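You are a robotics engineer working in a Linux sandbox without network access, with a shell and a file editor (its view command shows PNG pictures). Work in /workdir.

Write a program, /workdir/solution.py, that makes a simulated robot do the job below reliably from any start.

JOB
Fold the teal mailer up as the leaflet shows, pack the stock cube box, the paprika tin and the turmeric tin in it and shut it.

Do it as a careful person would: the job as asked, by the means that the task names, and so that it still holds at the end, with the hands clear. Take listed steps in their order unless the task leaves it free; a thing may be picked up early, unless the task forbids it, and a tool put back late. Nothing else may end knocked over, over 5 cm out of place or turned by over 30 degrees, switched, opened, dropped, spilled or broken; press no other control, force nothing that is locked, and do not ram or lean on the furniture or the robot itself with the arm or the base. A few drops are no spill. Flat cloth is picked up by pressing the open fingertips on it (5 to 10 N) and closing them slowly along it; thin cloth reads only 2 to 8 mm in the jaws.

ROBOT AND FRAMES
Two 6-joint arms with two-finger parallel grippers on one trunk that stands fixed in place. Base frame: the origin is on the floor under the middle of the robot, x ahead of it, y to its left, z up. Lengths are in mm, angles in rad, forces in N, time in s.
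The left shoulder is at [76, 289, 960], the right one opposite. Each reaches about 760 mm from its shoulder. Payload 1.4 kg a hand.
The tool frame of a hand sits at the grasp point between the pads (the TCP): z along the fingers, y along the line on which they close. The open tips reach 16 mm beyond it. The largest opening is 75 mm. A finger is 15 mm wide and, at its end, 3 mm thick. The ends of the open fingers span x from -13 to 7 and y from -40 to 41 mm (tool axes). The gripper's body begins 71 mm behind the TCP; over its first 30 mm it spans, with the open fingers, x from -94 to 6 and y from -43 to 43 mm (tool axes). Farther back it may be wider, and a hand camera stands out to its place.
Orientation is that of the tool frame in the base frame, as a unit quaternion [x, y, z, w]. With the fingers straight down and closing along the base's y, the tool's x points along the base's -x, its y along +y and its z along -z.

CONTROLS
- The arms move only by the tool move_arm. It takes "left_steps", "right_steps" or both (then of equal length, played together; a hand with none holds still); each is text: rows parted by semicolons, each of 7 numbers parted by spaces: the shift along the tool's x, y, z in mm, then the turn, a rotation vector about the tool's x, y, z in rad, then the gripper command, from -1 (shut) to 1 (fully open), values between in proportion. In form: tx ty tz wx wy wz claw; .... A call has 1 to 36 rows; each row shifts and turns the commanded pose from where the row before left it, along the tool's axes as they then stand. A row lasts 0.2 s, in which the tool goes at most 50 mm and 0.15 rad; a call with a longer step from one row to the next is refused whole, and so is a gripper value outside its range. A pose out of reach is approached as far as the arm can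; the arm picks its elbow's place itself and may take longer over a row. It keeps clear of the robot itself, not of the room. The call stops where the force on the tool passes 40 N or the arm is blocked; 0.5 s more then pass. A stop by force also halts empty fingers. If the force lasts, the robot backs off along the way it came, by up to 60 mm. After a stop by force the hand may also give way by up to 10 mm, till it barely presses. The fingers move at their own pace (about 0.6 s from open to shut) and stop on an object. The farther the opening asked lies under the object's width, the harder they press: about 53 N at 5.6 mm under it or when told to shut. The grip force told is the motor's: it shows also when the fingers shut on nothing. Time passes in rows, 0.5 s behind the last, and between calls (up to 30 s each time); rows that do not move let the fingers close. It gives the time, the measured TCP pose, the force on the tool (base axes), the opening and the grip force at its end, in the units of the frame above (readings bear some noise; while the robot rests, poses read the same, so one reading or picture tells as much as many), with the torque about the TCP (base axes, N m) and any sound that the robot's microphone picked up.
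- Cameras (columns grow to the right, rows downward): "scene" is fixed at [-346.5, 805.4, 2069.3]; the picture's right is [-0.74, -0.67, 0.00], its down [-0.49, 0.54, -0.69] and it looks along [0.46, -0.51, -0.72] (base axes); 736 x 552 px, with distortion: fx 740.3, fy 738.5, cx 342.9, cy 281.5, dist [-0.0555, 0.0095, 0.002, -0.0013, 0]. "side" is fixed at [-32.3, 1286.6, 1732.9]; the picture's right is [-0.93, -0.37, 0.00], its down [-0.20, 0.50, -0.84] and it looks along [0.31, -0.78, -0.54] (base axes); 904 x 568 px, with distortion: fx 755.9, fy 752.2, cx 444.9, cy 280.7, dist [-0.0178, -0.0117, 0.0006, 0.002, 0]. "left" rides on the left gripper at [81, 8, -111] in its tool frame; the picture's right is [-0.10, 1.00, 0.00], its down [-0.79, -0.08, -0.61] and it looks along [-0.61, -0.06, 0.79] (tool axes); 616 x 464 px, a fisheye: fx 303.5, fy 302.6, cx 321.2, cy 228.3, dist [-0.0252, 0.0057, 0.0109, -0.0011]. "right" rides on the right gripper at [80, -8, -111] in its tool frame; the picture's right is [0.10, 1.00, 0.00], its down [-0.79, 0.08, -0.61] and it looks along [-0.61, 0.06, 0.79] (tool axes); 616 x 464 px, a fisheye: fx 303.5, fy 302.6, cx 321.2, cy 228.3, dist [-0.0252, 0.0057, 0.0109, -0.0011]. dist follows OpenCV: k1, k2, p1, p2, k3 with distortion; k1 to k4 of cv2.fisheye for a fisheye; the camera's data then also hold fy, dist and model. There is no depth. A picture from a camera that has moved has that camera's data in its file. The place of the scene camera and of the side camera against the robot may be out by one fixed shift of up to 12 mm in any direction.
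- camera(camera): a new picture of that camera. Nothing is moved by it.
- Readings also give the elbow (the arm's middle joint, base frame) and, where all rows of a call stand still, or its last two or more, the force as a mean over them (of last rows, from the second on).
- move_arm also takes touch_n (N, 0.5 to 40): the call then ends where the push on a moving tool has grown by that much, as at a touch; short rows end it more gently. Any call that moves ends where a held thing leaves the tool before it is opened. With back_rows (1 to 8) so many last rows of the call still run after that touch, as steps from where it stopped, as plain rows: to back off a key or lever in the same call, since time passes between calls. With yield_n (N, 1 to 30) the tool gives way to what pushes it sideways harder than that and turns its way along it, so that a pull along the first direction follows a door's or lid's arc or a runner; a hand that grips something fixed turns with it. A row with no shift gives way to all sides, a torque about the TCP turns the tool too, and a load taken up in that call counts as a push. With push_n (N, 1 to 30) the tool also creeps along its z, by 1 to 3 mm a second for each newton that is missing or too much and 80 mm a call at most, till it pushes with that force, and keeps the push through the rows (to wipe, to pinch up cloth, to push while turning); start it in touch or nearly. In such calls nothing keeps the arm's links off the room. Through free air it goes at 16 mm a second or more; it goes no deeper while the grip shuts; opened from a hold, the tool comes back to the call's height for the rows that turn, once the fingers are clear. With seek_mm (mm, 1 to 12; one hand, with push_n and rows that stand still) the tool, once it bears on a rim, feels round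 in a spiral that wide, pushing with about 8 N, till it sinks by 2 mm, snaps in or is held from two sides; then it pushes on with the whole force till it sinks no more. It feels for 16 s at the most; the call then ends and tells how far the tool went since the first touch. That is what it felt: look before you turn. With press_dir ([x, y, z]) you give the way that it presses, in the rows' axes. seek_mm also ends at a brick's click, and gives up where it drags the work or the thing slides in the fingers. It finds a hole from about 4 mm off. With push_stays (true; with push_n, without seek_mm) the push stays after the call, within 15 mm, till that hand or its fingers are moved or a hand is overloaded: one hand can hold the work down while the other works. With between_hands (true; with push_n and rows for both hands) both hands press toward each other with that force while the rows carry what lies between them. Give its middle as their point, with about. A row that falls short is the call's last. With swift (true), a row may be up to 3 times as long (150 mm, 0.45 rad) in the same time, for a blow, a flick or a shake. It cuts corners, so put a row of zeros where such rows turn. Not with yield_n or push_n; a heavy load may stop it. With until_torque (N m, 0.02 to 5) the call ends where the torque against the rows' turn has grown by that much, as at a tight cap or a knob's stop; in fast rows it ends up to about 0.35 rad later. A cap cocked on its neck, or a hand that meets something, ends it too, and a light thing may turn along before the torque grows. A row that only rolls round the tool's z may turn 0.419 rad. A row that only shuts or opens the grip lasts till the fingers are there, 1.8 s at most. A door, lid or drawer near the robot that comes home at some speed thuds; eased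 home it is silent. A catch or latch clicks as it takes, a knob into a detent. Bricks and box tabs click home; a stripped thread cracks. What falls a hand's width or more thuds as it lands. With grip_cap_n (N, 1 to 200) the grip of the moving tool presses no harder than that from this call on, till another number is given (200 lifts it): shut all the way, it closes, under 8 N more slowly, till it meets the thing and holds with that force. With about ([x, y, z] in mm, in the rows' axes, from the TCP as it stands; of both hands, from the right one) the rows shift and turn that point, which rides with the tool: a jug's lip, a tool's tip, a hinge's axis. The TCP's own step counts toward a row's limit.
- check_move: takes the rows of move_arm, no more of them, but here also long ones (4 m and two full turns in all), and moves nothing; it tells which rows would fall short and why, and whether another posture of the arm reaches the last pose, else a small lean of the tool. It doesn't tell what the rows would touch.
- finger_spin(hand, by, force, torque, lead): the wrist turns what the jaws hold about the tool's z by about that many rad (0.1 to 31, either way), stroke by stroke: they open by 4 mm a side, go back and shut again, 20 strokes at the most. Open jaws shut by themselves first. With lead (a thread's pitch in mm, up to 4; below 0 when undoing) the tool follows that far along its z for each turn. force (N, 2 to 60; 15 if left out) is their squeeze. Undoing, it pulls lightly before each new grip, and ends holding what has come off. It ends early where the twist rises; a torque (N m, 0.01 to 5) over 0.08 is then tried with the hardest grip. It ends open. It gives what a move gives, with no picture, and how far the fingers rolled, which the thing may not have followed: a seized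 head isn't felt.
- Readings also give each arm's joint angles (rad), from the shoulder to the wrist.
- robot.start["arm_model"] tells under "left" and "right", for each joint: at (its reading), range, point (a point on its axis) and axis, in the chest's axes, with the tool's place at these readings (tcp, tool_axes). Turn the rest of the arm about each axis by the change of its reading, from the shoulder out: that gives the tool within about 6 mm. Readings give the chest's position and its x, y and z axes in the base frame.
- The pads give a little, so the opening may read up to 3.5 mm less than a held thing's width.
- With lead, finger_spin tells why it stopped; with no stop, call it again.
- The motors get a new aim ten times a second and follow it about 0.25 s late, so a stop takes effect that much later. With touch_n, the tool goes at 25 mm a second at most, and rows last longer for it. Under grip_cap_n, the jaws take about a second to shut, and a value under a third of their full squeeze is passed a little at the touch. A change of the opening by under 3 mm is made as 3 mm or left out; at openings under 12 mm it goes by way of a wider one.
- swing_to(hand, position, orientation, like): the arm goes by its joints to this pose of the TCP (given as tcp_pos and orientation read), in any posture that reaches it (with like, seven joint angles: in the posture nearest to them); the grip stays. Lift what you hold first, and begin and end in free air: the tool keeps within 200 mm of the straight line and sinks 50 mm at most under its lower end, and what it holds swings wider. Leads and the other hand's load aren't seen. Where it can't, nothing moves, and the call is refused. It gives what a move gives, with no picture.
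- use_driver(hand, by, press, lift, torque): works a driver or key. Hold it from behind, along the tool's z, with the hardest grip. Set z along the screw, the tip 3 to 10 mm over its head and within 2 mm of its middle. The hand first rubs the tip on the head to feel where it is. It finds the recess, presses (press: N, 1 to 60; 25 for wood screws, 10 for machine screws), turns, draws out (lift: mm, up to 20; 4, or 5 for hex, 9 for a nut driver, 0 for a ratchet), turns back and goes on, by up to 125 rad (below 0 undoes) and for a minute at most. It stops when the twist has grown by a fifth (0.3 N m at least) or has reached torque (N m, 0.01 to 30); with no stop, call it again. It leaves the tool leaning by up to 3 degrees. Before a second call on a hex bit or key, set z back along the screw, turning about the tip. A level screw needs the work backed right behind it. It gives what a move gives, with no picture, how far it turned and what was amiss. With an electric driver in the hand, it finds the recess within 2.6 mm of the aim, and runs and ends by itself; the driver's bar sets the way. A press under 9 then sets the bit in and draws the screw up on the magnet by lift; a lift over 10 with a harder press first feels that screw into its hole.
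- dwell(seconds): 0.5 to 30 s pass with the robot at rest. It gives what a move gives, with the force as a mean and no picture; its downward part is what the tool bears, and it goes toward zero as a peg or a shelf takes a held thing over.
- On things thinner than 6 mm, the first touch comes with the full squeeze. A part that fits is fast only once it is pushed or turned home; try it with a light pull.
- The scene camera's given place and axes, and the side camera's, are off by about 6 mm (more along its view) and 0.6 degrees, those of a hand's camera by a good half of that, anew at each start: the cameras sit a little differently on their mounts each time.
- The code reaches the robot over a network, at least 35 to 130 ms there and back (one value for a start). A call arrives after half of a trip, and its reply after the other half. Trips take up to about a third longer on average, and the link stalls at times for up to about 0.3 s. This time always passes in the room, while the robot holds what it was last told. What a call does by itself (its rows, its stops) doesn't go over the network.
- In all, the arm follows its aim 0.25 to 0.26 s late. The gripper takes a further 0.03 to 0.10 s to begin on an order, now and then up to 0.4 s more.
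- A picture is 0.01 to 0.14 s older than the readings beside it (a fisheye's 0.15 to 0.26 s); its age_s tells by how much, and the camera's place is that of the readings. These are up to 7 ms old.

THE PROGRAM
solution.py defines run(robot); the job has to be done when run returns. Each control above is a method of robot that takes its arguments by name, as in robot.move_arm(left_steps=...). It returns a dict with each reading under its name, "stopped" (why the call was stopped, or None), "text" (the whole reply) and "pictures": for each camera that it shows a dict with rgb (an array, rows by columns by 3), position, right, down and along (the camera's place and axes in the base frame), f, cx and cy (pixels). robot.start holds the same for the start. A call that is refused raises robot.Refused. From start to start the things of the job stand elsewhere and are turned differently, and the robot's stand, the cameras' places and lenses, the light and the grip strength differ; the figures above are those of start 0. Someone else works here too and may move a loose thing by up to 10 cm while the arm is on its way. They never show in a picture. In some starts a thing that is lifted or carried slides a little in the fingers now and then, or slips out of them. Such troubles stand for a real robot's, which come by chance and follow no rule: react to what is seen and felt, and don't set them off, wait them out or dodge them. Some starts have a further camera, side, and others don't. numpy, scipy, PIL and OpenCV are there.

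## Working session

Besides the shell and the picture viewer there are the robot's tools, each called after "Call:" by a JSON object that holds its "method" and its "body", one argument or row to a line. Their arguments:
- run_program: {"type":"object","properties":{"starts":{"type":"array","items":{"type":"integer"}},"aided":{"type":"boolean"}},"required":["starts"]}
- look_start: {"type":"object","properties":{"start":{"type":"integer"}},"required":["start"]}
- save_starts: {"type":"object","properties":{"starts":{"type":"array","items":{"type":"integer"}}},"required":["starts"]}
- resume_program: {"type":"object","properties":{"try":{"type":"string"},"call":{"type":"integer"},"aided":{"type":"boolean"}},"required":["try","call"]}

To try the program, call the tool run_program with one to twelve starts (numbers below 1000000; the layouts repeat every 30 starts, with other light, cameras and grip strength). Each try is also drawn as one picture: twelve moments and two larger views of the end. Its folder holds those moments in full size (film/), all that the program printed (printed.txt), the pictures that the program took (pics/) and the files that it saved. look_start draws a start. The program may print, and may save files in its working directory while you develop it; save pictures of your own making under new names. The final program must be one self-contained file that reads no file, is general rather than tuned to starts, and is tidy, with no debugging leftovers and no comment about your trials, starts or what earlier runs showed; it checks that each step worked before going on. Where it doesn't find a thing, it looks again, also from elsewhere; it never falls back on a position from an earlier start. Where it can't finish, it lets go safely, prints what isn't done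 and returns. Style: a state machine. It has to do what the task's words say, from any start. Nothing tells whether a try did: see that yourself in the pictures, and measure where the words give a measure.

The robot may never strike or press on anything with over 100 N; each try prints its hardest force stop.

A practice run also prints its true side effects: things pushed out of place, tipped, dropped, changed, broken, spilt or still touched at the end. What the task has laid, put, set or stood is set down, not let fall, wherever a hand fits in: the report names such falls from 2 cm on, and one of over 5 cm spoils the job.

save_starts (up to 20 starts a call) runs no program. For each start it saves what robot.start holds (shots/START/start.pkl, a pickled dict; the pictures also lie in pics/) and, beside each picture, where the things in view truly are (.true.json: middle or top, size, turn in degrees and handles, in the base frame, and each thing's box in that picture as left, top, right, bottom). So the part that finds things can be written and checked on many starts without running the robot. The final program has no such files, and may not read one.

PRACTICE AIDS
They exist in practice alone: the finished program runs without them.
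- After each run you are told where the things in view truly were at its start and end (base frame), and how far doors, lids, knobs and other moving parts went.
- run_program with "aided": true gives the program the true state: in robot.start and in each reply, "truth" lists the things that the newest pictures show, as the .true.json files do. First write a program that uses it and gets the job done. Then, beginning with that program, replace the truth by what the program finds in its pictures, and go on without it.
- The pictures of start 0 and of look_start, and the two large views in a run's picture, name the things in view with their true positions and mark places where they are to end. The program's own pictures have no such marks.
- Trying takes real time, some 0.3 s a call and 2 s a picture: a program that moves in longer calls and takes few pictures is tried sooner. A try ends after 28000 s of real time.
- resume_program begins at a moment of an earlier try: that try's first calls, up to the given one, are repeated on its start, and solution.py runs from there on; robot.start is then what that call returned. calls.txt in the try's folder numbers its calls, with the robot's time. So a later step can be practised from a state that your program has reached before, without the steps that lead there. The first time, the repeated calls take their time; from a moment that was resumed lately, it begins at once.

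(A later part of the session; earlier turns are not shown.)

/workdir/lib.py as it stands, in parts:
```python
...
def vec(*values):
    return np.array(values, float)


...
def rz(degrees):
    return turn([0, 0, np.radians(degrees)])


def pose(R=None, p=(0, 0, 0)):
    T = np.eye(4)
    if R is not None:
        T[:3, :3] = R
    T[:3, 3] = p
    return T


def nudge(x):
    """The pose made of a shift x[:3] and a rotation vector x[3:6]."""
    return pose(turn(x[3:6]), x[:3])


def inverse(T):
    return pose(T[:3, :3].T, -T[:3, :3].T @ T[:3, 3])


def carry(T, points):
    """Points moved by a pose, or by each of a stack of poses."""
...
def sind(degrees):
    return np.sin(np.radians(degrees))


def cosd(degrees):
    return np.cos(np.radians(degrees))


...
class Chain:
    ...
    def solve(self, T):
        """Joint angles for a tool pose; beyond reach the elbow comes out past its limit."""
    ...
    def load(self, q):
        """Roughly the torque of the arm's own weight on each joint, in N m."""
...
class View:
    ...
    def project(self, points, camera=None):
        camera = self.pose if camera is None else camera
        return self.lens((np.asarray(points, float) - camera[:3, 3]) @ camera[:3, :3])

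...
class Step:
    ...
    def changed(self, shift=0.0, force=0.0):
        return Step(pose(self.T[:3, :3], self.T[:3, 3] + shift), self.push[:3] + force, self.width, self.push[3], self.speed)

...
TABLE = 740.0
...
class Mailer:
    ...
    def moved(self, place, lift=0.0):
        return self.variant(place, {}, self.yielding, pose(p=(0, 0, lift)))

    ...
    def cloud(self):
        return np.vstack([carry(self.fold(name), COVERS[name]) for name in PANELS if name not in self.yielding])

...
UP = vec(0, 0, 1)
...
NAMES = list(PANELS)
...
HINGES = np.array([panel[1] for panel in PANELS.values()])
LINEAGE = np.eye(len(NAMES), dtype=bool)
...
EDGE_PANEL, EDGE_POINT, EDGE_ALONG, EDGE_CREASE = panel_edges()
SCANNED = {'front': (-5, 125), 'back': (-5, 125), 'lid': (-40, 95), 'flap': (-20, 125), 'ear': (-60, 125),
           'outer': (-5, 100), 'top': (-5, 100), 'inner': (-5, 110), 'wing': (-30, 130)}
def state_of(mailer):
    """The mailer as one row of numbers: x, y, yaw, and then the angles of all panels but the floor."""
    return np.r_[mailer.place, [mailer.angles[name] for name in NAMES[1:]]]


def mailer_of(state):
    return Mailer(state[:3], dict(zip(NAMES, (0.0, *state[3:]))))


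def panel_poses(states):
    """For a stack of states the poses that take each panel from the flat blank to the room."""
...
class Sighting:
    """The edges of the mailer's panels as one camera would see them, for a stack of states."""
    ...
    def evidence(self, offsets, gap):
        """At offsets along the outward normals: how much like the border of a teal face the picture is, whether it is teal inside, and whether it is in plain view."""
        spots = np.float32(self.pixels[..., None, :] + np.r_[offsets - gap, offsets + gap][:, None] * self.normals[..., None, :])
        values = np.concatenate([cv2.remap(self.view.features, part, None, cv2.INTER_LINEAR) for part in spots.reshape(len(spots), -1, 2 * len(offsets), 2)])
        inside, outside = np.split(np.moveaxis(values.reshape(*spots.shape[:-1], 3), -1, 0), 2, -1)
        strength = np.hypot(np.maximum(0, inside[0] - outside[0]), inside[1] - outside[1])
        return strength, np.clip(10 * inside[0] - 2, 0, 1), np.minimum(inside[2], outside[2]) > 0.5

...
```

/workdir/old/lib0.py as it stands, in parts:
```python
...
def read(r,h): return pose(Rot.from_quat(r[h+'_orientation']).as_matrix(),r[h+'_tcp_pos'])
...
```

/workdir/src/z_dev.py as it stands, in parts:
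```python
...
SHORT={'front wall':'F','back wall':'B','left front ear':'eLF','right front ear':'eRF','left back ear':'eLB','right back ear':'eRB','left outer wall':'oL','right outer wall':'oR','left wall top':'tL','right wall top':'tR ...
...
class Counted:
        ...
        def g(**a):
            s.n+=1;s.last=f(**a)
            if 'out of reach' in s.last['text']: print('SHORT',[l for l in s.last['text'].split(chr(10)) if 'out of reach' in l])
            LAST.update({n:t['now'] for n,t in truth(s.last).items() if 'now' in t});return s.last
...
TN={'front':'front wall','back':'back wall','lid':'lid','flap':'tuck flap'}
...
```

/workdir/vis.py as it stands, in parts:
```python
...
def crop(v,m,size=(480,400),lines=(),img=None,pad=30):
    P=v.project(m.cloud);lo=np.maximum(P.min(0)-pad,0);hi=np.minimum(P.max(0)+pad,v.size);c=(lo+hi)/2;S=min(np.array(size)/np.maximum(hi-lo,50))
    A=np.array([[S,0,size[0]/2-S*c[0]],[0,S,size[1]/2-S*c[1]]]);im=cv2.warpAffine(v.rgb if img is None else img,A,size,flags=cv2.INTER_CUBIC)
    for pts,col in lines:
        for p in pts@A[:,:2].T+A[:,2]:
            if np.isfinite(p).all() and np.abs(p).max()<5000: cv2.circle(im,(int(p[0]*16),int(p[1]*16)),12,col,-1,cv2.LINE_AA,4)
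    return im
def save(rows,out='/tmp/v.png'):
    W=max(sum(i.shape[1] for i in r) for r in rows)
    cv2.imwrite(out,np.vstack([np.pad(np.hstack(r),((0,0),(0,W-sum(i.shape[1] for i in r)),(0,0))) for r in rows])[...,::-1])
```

View /tmp/v.png

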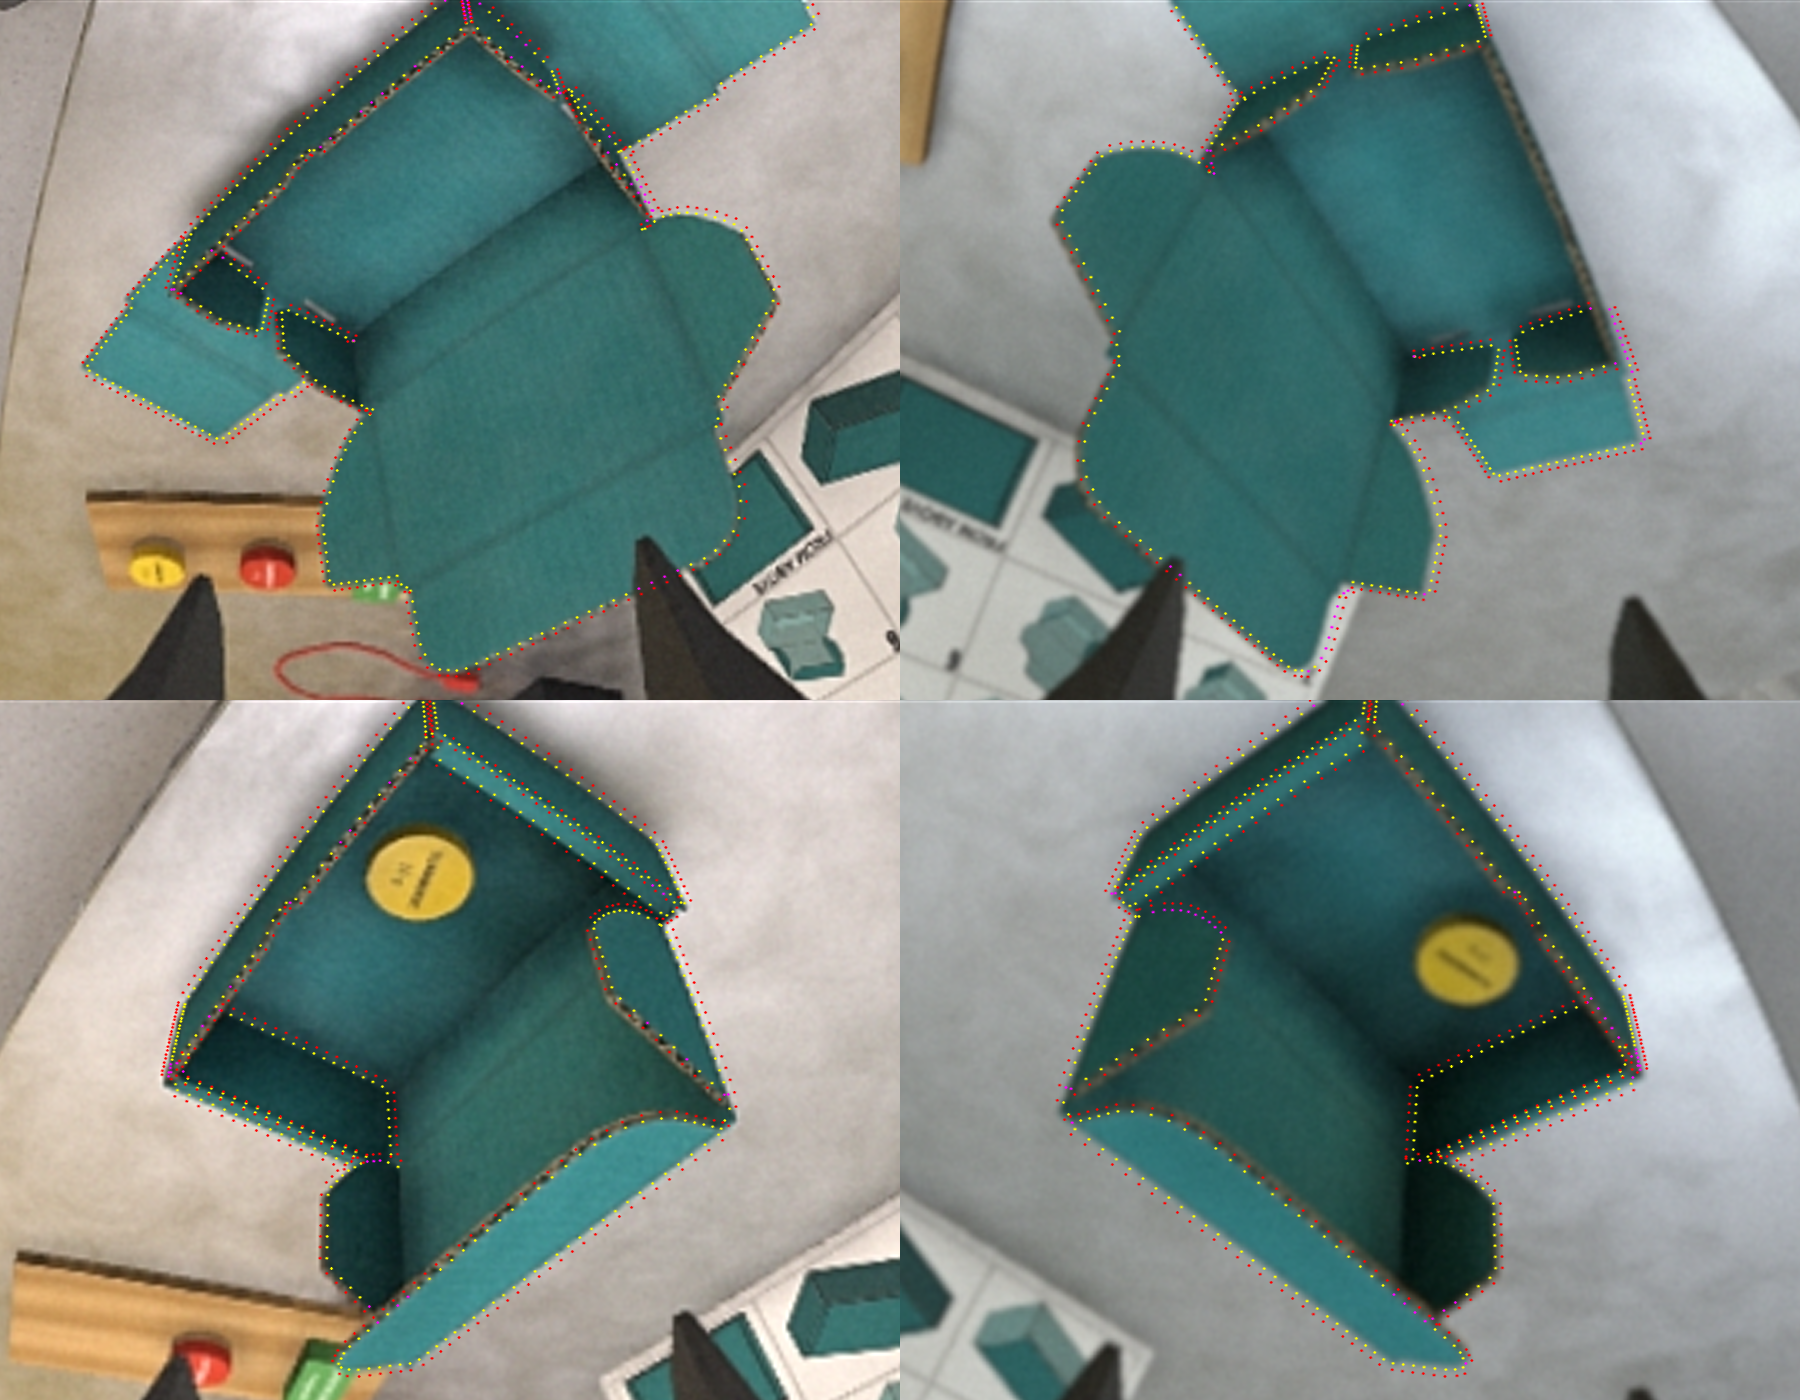

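```bash
cd /workdir; cat >> src/k_judge.py <<'EOF'

    def offsets(self, reach):
        """How far outward the nearest clear edge lies from each point, and how sure it is."""
        steps = np.linspace(-reach, reach, 8 + int(3 * reach) | 1)
        strength, teal, plain = (part[0] for part in self.evidence(steps, 1.25))
        strength = strength * (0.25 + 0.75 * teal)
        peak = (strength > np.roll(strength, 1, 1)) & (strength >= np.roll(strength, -1, 1)) & (np.abs(steps) < reach) & plain
        sure = peak * teal * strength ** 2 / (0.15 ** 2 + strength ** 2) * np.exp(-(steps / reach) ** 2)
        return steps[sure.argmax(1)], sure.max(1) * self.weights[0]


class Fit:
    """The mailer's state fitted to some pictures, beginning with an expected one. Each picture's camera may be a little off."""

    def __init__(self, views, expected, fixed=()):
        self.views, self.expected, self.state = views, state_of(expected), state_of(expected)
        self.free = [k for k, name in enumerate(NAMES) if k and name not in fixed]
        self.slips = np.zeros((len(views), 6))

    @property
    def middle(self):
        return vec(*self.state[:2], TABLE)

    def sightings(self, states, chosen=slice(None)):
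        poses, middle = panel_poses(states), pose(p=self.middle)
        return [Sighting(view, middle @ inverse(nudge(slip)) @ inverse(middle) @ view.pose, states, poses, chosen)
                for view, slip in zip(self.views, self.slips)]

    def support(self):
        """The evidence for the state, and the most that there could be."""
        seen = self.sightings(self.state[None])
        return sum(each.support().sum() for each in seen), sum(0.6 * (each.weights * each.evidence(np.zeros(1), 3)[2][..., 0]).sum() for each in seen)

    def slide(self, spread):
        """Search for the place at which most of the mailer falls on teal."""
        rng, points = np.random.default_rng(0), mailer_of(np.r_[0, 0, 0, self.state[3:]]).cloud[::7]
        for scale in (1, 1, 0.4, 0.15):
            places = self.state[:3] + scale * spread * np.r_[[(0, 0, 0)], rng.normal(size=(250, 3))]
            spots = carry(np.array([pose(rz(yaw), (x, y, 0)) for x, y, yaw in places]), points)
            score = -0.004 * np.linalg.norm((places - self.expected[:3]) / spread, axis=1)
            for view in self.views:
                teal, _, plain = cv2.remap(view.features, np.float32(view.project(spots)), None, cv2.INTER_LINEAR).transpose(2, 0, 1)
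                score += np.where(plain > 0.5, np.clip(10 * teal - 2, 0, 1), 0.7).mean(1) / len(self.views)
            self.state[:3] = places[score.argmax()]

    def scan(self, k):
        """Try all angles of one crease. Gives by how much it has changed."""
        name, before = NAMES[k], self.state[2 + k]
        angles = np.r_[before, np.arange(*SCANNED[name.split()[-1]], 2 if name in ('back', 'lid') else 3)]
        states = np.tile(self.state, (len(angles), 1))
        states[:, 2 + k] = angles
        score = sum(each.support().sum(1) for each in self.sightings(states, np.flatnonzero(LINEAGE[EDGE_PANEL, k])))
        self.state[2 + k] = angles[np.argmax(score - np.log1p(((angles - self.expected[2 + k]) / 6) ** 2))]
        return abs(self.state[2 + k] - before)

    def polish(self, reaches):
        """Draw the model's edges on to the nearest ones in the pictures."""
        size = len(self.state)
        loose = np.r_[100, 100, 30, np.where(np.isin(np.arange(1, len(NAMES)), self.free), 8, 0.01),
                      np.concatenate([(1.5, 1.5, 1, 0.006, 0.006, 0.004) if view.fisheye else (2, 2, 2, 0.015, 0.015, 0.006) for view in self.views])]
        start = np.r_[self.state, np.zeros(self.slips.size)]
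        for reach in reaches:
            hinges, rows, sides = panel_poses(self.state[None])[0] @ HINGES, [], []
            axes = np.radians(np.r_[[UP], -hinges[1:, :3, 1]])
            for k, seen in enumerate(self.sightings(self.state[None])):
                offset, sure = seen.offsets(reach)
                used = sure > 0.02
                points, normals = seen.points[0, used], seen.normals[0, used]
                slope = ((seen.view.project(points + np.eye(3)[:, None]) - seen.view.project(points)) * normals).sum(-1).T
                J = np.zeros((len(points), len(loose)))
                J[:, :2] = slope[:, :2]
                J[:, 2:size] = (np.cross(axes, points[:, None] - hinges[:, :3, 3]) * slope[:, None]).sum(-1) * LINEAGE[seen.panel[used]]
                J[:, size + 6 * k:size + 6 * k + 6] = np.c_[slope, np.cross(points - self.middle, slope)]
                rows.append(J)
                sides.append((offset[used], sure[used]))
            J, (offset, sure), step = np.vstack(rows), np.hstack(sides), np.zeros(len(loose))
            now = np.r_[self.state, self.slips.ravel()]
            for scale in (reach, reach / 2, reach / 3, reach / 3):
                weighed = J.T * sure / (1 + ((offset - J @ step) / scale) ** 2) / (0.5 * reach) ** 2
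                step = np.linalg.solve(weighed @ J + np.diag(loose ** -2.0), weighed @ offset + (start - now) / loose ** 2)
            self.state, self.slips = (now + step)[:size], (now + step)[size:].reshape(-1, 6)

    def settle(self):
        self.polish((10, 6, 4))
        for _ in range(3):
            changes = [self.scan(k) for k in self.free]
            self.polish((4, 3))
            if max(changes, default=0) < 8:
                break
        return self
EOF
cat src/[a-y]_*.py > lib.py
cat > vt.py <<'EOF'
exec(open('/workdir/vis.py').read())
def fixed_of(d): return [n for n in NAMES if n.split()[0] in d['latched'] and 'wing' not in n]
def diff(x,t,lim=3.5):
    e=x-t;return f'({e[0]:.1f},{e[1]:.1f},{e[2]:.1f}) '+' '.join(f"{SHORT[TN[n]]}:{a:.0f}/{b:.0f}" for n,a,b in zip(NAMES[1:],x[3:],t[3:]) if abs(a-b)>lim)
if __name__=='__main__':
  E=[]
  for f in sorted(sum([glob.glob(f'runs/{r}/rec_*.pkl') for r in sys.argv[1:]],[])):
    if pickle.load(open(f,'rb'))['kind']!='inspect': continue
    d=load(f);t0=time.time();F=Fit(d['views'],d['guess'],fixed_of(d));F.slide(vec(15,15,6));F.settle();t=state_of(d['true']);a,b=F.support();E.append(F.state-t)
    print(f[5:-4].replace('start','').replace('/rec',''),d['step'][:18].replace('the ',''),f'{time.time()-t0:.1f}s {a/b:.2f}',diff(F.state,t))
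  E=np.array(E);print('mean',np.median(E,0));print('mad',1.5*np.median(abs(E-np.median(E,0)),0))
EOF
python3 vt.py 085_start0
```

```text
085_0_0057 find mailer an 0.7s 0.76 (-0.6,-0.1,-0.2) 
085_0_0073 lift left wing 0.6s 0.76 (-0.6,-0.1,-0.2) 
085_0_0093 raise back wal 0.7s 0.76 (-1.0,-0.1,-0.2) 
085_0_0142 raise back wal 1.2s 0.81 (-0.5,0.2,-0.3) 
085_0_0162 crease front w 0.7s 0.78 (-0.5,0.2,-0.4) 
085_0_0177 raise front wa 0.7s 0.75 (-1.3,-0.5,-0.2) 
085_0_0206 raise front wa 1.2s 0.82 (-1.4,0.9,0.1) 
085_0_0234 turn left back 1.2s 0.83 (-1.5,0.8,0.1) 
085_0_0261 turn left back 1.2s 0.84 (-1.4,1.1,-0.0) 
085_0_0292 turn left back 0.7s 0.83 (-1.9,0.7,0.4) 
085_0_0320 turn left fron 0.6s 0.78 (-0.1,-0.5,-0.5) 
085_0_0347 turn right bac 0.6s 0.78 (-0.3,-0.5,-0.5) 
085_0_0374 turn right fro 0.6s 0.79 (0.2,-0.8,-0.5) 
085_0_0387 crease right s 0.7s 0.79 (-0.2,0.9,-0.1) 
085_0_0407 crease right s 0.6s 0.79 (0.7,0.9,0.1) 
085_0_0452 roll right sid 0.6s 0.80 (-0.0,0.6,-0.2) eRB:86/90
085_0_0475 flatten left w 0.5s 0.79 (-0.6,-0.4,-0.3) 
085_0_0495 crease left si 0.5s 0.79 (-0.1,1.4,-0.2) 
085_0_0542 roll left side 0.5s 0.77 (0.1,0.3,-0.2) eLB:86/90
085_0_0575 fold flap 0.5s 0.79 (0.4,0.4,-0.1) 
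085_0_0606 fold right win 0.5s 0.79 (-0.6,0.5,0.2) 
085_0_0636 fold left wing 0.5s 0.78 (0.1,0.4,-0.2) 
085_0_0664 pack turmeric  0.5s 0.80 (0.5,0.1,0.0) 
085_0_0689 fold left wing 0.5s 0.79 (0.8,-0.5,-0.2) 
085_0_0707 pack paprika t 0.5s 0.79 (-0.2,0.7,0.1) 
085_0_0735 pack stock cub 0.5s 0.80 (0.4,0.3,-0.1) 
085_0_0762 tuck flap in 0.8s 0.73 (-0.1,0.4,-0.3) flap:86/101 wR:101/96
085_0_0781 press lid shut 0.9s 0.82 (-0.4,0.6,0.1) wL:73/103 wR:75/96
mean [-0.3  0.3 -0.2 -1.1 -0.4  0.2  1.5  0.   0.   0.  -0.  -1.2 -0.4  0.7  0.2  0.6  0.6 -0.4 -0.1]
mad [0.5 0.6 0.2 0.6 1.  1.7 1.9 0.3 0.6 0.6 0.1 1.  0.6 1.1 0.4 0.7 0.8 0.6 1. ]
```

```bash
cd /workdir; python3 vt.py 085_start13 085_start26 085_start14 085_start20 083_start11 | cut -c1-150
```

```text
Traceback (most recent call last):
  File "/workdir/vt.py", line 9, in <module>
    d=load(f);t0=time.time();F=Fit(d['views'],d['guess'],fixed_of(d));F.slide(vec(15,15,6));F.settle();t=state_of(d['true']);a,b=F.support();E.append(F.state-t)
                                                         ~~~~~~~~^^^
  File "/workdir/vt.py", line 2, in fixed_of
    def fixed_of(d): return [n for n in NAMES if n.split()[0] in d['latched'] and 'wing' not in n]
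                                                                 ~^^^^^^^^^^^
KeyError: 'latched'
```

```bash
cd /workdir; python3 vt.py 085_start13 085_start26 085_start14 085_start20 | cut -c1-150
```

```text
085_13_0057 find mailer an 0.7s 0.78 (-0.1,-0.8,-0.2) 
085_13_0073 lift left wing 0.6s 0.78 (-1.0,-0.1,-0.2) 
085_13_0090 lift left wing 0.6s 0.78 (-0.5,-0.7,-0.2) 
085_13_0110 raise back wal 0.6s 0.76 (-1.8,-0.4,-0.2) 
085_13_0130 raise back wal 0.7s 0.79 (-2.5,-0.1,-0.2) iL:4/0
085_13_0170 raise back wal 1.1s 0.76 (-2.2,-2.2,-0.9) 
085_13_0183 raise back wal 0.6s 0.72 (-4.5,-2.8,-1.0) 
085_13_0221 raise back wal 1.1s 0.82 (-1.8,-1.5,0.2) 
085_13_0241 crease front w 0.6s 0.75 (-1.8,-0.2,0.2) 
085_13_0254 raise front wa 0.6s 0.76 (-1.8,-1.8,-0.2) 
085_13_0267 raise front wa 0.7s 0.76 (2.3,-2.5,-1.2) 
085_13_0299 raise front wa 1.1s 0.76 (1.1,-2.6,-1.3) 
085_13_0332 raise front wa 0.6s 0.82 (1.3,-2.6,-1.1) 
085_13_0345 turn left back 0.6s 0.77 (-1.0,-2.5,0.1) 
085_13_0359 turn left back 0.7s 0.77 (0.2,-1.8,-0.6) 
085_13_0392 turn left back 1.1s 0.73 (-0.0,-2.3,-0.6) 
085_13_0419 turn left back 1.2s 0.78 (0.6,-1.9,-0.8) 
085_13_0445 turn left fron 0.7s 0.78 (0.6,-2.3,-0.8) 
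085_13_0473 turn right bac 0.6s 0.81 (1.1,-2.1,-0.7) 
085_13_0500 turn right fro 0.7s 0.81 (0.7,-1.5,-0.9) 
085_13_0513 crease right s 0.7s 0.81 (0.6,-0.2,0.1) 
085_13_0527 crease right s 0.7s 0.78 (-3.2,-0.7,0.2) 
085_13_0547 crease right s 0.7s 0.78 (-2.9,-1.1,0.2) 
085_13_0588 roll right sid 1.1s 0.72 (-2.7,-1.3,-0.7) tR:55/40 iR:51/65
085_13_0613 roll right sid 1.2s 0.73 (-3.0,-1.0,-0.6) tR:54/37 iR:48/65
085_13_0626 roll right sid 1.2s 0.72 (-2.0,-0.3,-0.5) tR:48/37 iR:56/65
085_13_0660 roll right sid 1.1s 0.76 (0.0,-1.4,-0.9) eRF:89/85 tR:53/34 iR:37/58
085_14_0057 find mailer an 0.6s 0.77 (0.3,-0.2,-0.2) 
085_14_0070 lift left wing 0.6s 0.76 (-0.1,-0.1,-0.3) 
085_14_0085 lift left wing 0.6s 0.77 (0.4,-0.4,-0.3) 
085_14_0100 lift left wing 0.7s 0.77 (-0.1,-0.0,-0.3) 
085_20_0057 find mailer an 0.6s 0.77 (-0.0,1.1,0.2) 
085_20_0073 lift left wing 0.6s 0.77 (0.3,0.8,0.2) 
085_20_0090 raise back wal 0.7s 0.77 (0.8,0.1,0.0) 
085_20_0106 raise back wal 0.7s 0.77 (0.8,0.9,0.1) 
085_20_0126 raise back wal 0.7s 0.77 (0.3,0.5,0.2) 
085_26_0057 find mailer an 0.7s 0.80 (0.6,-0.4,-0.0) 
085_26_0073 lift left wing 0.7s 0.80 (-0.1,-0.2,-0.0) 
085_26_0113 raise back wal 1.7s -0.21 (32.4,-2.6,-16.6) F:41/0 B:125/78 lid:90/1 eLF:-11/-1 eLB:123/-1 eRB:-11/-1 oL:69/0 oR:-12/0 tR:-6/0 iR:-5/-0 wL
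085_26_0128 raise back wal 0.6s 0.75 (0.0,-0.2,-0.0) 
085_26_0135 raise back wal 0.7s 0.74 (0.1,-0.2,0.4) 
085_26_0155 crease front w 0.6s 0.70 (0.6,-0.2,-0.0) 
085_26_0196 raise back wal 1.2s 0.77 (3.0,1.3,-0.8) 
085_26_0209 raise front wa 0.7s 0.77 (0.9,-0.4,-0.4) 
085_26_0239 raise front wa 0.6s 0.78 (1.6,-1.1,-1.0) 
085_26_0252 turn left back 0.7s 0.76 (-0.0,-0.3,-0.0) 
085_26_0279 turn left back 0.6s 0.76 (1.2,-0.3,-0.1) 
085_26_0305 turn left fron 0.7s 0.79 (-0.4,-0.3,0.0) 
085_26_0331 raise front wa 0.6s 0.80 (1.2,-0.2,-0.5) 
085_26_0358 turn right bac 0.7s 0.78 (1.6,-0.3,-0.7) 
085_26_0384 turn right fro 0.6s 0.78 (1.4,-0.8,-0.7) 
085_26_0397 crease right s 0.7s 0.76 (-0.3,0.2,0.0) 
085_26_0417 crease right s 0.7s 0.78 (1.2,0.2,-0.5) 
085_26_0458 roll right sid 1.2s 0.74 (-0.2,-0.7,-0.2) eRF:94/87 tR:54/33 iR:48/70
085_26_0492 roll right sid 0.7s 0.71 (1.6,-0.2,-0.6) tR:23/27 iR:67/63
085_26_0526 roll right sid 1.2s 0.75 (1.7,-0.7,-0.6) eRB:83/80 tR:81/26 iR:1/59
085_26_0551 raise front wa 1.3s 0.74 (1.3,-0.1,-0.6) tR:31/26 iR:52/58
mean [ 0.2 -0.4 -0.3 -0.5 -0.2 -0.1  1.3  0.  -0.1  0.2 -0.  -1.  -1.2  0.7  1.1  0.9  1.  -0.1  0.2]
mad [1.3 0.6 0.5 0.6 0.6 1.2 1.4 0.9 0.7 0.7 0.5 0.7 0.7 0.9 0.8 0.6 0.8 0.5 0.5]
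```

```bash
cd /workdir; cat > /tmp/c.py <<'EOF'
exec(open('/workdir/vt.py').read().split("if __name__")[0])
rng=np.random.default_rng(0)
for r in sys.argv[1:]:
  for f in sorted(glob.glob(f'runs/{r}/rec_*.pkl')):
    if pickle.load(open(f,'rb'))['kind']=='inspect': continue
    d=load(f);t0=time.time();F=Fit(d['views'],d['guess'],NAMES);F.polish((10,6,4,3));a,b=F.support();t=state_of(d['true'])
    out=[]
    for mm in (8,15,30,80):
        w=rng.uniform(0,360);g=d['guess'];G=Fit(d['views'],g.moved(g.place+(mm*cosd(w),mm*sind(w),0)),NAMES);G.polish((10,6,4,3));c,e=G.support();out.append(f'{c/e:.2f}/{np.linalg.norm((G.state-G.expected)[:2]):.0f}')
    print(f[9:-4].replace('start','').replace('/rec',''),d['step'][:18].replace('the ',''),f'{a/b:.2f} of {b:.0f}',np.round(F.state-F.expected,1)[:3],'|',*out)
EOF
python3 /tmp/c.py 085_start0 085_start26 | cut -c1-150
```

```text
0_0061 lift left wing 0.78 of 104 [ 0.7  0.3 -0.1] | 0.78/9 0.79/15 0.25/26 -1.20/8
0_0079 raise back wal 0.77 of 248 [-0.6  0.3 -0.2] | 0.77/8 0.77/16 0.75/29 -0.68/8
0_0099 raise back wal 0.60 of 135 [-0.6  1.5 -0.1] | 0.52/8 0.56/13 0.17/29 -1.24/4
0_0148 crease front w 0.55 of 163 [-0.5  1.3  0. ] | 0.55/9 0.55/15 -0.41/13 -1.08/10
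0_0167 raise front wa 0.30 of 100 [ 0.4  0.  -0.1] | 0.30/8 0.28/15 0.29/30 -1.18/6
0_0183 raise front wa 0.79 of 199 [-0.9  0.4 -0.1] | 0.79/9 0.79/15 0.64/28 -0.66/3
0_0212 turn left back 0.57 of 167 [ 0.6  0.1 -0.2] | 0.38/7 -0.35/7 -0.81/3 -0.99/3
0_0240 turn left back 0.78 of 166 [-0.   1.6 -0.2] | 0.56/8 0.42/14 -0.29/1 -1.07/1
0_0267 turn left back 0.81 of 168 [ 1.8  1.3 -0.3] | 0.81/6 0.29/12 -0.94/3 -1.04/1
0_0298 turn left fron 0.71 of 195 [-2.1  1.6  0.4] | 0.71/6 0.39/16 -0.46/5 -1.21/1
0_0326 turn right bac 0.83 of 172 [ 0.3 -1.1 -0.7] | 0.83/8 0.71/15 -0.66/5 -1.17/4
0_0353 turn right fro 0.64 of 237 [ 0.3  0.6 -0.4] | 0.64/8 -0.22/5 -0.31/8 -1.13/3
0_0378 crease right s 0.75 of 54 [-0.1 -0.9 -0.5] | 0.80/8 0.80/13 0.78/28 -1.10/17
0_0393 crease right s 0.79 of 183 [-0.1 -0.  -0.4] | 0.79/8 0.79/15 -0.23/17 -0.71/11
0_0413 roll right sid 0.75 of 213 [ 0.2  0.2 -0. ] | 0.75/8 0.67/14 -0.25/11 -0.87/2
0_0458 flatten left w 0.65 of 179 [-0.8  1.  -0.4] | 0.65/7 0.12/7 -0.37/9 -1.30/4
0_0481 crease left si 0.76 of 143 [-0.9  1.5 -0.2] | 0.75/6 0.47/12 -0.14/11 -0.80/5
0_0501 roll left side 0.72 of 214 [-1.   1.3 -0.2] | 0.72/6 0.72/15 -0.83/1 -0.90/2
0_0549 fold flap 0.61 of 201 [0.7 0.4 0.1] | 0.60/8 0.08/7 -0.80/2 -1.23/2
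0_0582 fold right win 0.74 of 244 [-1.4 -0.3 -0.3] | 0.74/7 0.07/7 -0.43/3 -1.08/4
0_0613 fold left wing 0.73 of 207 [-0.2  0.1  0.3] | 0.45/4 -0.13/6 -0.54/4 -0.76/10
0_0654 pack turmeric  0.87 of 18 [-2.5 -0.3  0.2] | 0.87/6 0.87/15 -0.22/8 -0.51/10
0_0671 fold left wing 0.69 of 183 [-0.2  0.4  0.3] | 0.69/8 0.04/8 -0.45/7 -1.09/7
0_0697 pack paprika t 0.84 of 26 [-2.6 -0.4 -1.4] | 0.84/10 0.84/17 0.84/32 -0.80/18
0_0725 pack stock cub 0.90 of 17 [-2.5 -0.4 -0. ] | 0.90/10 0.88/17 -0.30/7 -1.20/3
0_0741 tuck flap in 0.72 of 148 [-0.6  1.1 -0.4] | 0.54/7 0.41/9 -0.59/4 -0.93/2
0_0767 press lid shut 0.60 of 135 [-0.7  0.4 -0.3] | 0.31/3 -0.25/2 -0.68/2 -0.96/4
26_0061 lift left wing 0.85 of 109 [1.2 0.5 0. ] | 0.85/7 0.85/16 -0.65/7 -1.27/3
26_0079 raise back wal 0.53 of 136 [ 0.7  1.7 -0.1] | 0.53/9 0.53/14 -0.10/20 -1.05/12
26_0118 raise back wal -0.37 of 127 [-3.9  0.4 -1.1] | -0.37/12 -0.94/0 -0.63/8 -1.13/8
26_0141 crease front w 0.57 of 238 [-1.8  1.5  0.7] | 0.57/6 0.56/13 -0.50/16 -1.13/4
26_0161 raise back wal 0.48 of 177 [ 1.  -0.7 -0. ] | 0.51/8 0.51/15 -0.70/7 -0.96/10
26_0200 raise front wa 0.76 of 131 [ 2.8  2.6 -0.7] | 0.76/4 0.76/14 -0.85/15 -1.04/21
26_0215 raise front wa 0.70 of 234 [-0.2  0.4 -0.3] | 0.70/8 0.70/15 -0.71/6 -1.04/2
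26_0243 turn left back 0.77 of 153 [ 0.5 -1.2 -0.8] | 0.78/7 0.78/15 -0.52/13 -1.20/7
26_0258 turn left back 0.80 of 115 [-0.3  1.9  0.2] | 0.36/5 -0.73/4 -0.92/15 -1.13/0
26_0285 turn left fron 0.62 of 223 [-0.1  1.8  0. ] | 0.62/7 0.44/15 -0.69/6 -0.61/4
26_0311 raise front wa 0.76 of 239 [-1.4  0.  -0. ] | 0.76/7 0.76/16 -0.73/3 -0.93/3
26_0337 turn right bac 0.78 of 201 [ 1.  -0.9 -0.5] | 0.78/8 0.45/11 -1.00/1 -0.37/4
26_0364 turn right fro 0.68 of 244 [ 0.3  0.2 -0.5] | 0.68/8 0.11/10 -0.64/3 -0.75/3
26_0388 crease right s 0.72 of 155 [ 0.  -1.2 -0.6] | 0.72/9 0.02/9 -0.83/8 -0.91/4
26_0403 crease right s 0.70 of 182 [-0.6  0.1  0. ] | 0.70/8 0.27/10 -0.30/7 -0.96/1
26_0423 roll right sid 0.79 of 247 [ 1.8 -0.  -0.5] | 0.79/7 -0.38/7 -0.81/4 -0.85/3
26_0464 roll right sid 0.69 of 254 [0.1 0.5 0. ] | 0.69/8 0.62/14 -0.63/8 -0.81/4
26_0498 roll right sid 0.72 of 232 [ 1.3  0.  -0.6] | 0.72/9 0.58/12 -0.75/1 -0.65/7
26_0532 raise front wa 0.75 of 243 [ 0.5 -0.3 -0.4] | 0.70/7 0.08/5 -0.52/5 -0.99/2
```

```bash
cd /workdir; cat > /tmp/a.py <<'EOF'
exec(open('/workdir/vt.py').read().split("if __name__")[0])
rows=[]
for n in sys.argv[1:]:
    r,c=n.split(':');d=load(f'runs/{r}/rec_{c}.pkl');x=state_of(d['guess'])[None];row=[];print(diff(x[0],state_of(d['true']),2))
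    for v in d['views']:
        S=Sighting(v,v.pose,x,panel_poses(x));s=S.support()[0];w=S.weights[0]>0.1;P=S.pixels[0]
        img=np.uint8(v.rgb*(1-.5*v.hidden[...,None])+np.array([0,0,120])*v.hidden[...,None])
        row.append(crop(v,d['true'],(520,400),[(P[w&(s>0)],(255,255,0)),(P[w&(s<0)],(255,0,255))],img=img,pad=10))
    rows.append(row)
save(rows)
EOF
python3 /tmp/a.py 085_start26:0118 085_start0:0167 085_start26:0161
```

```text
(2.2,0.5,1.1) 
(-0.5,0.3,-0.0) 
(-0.3,0.3,0.2) 
```

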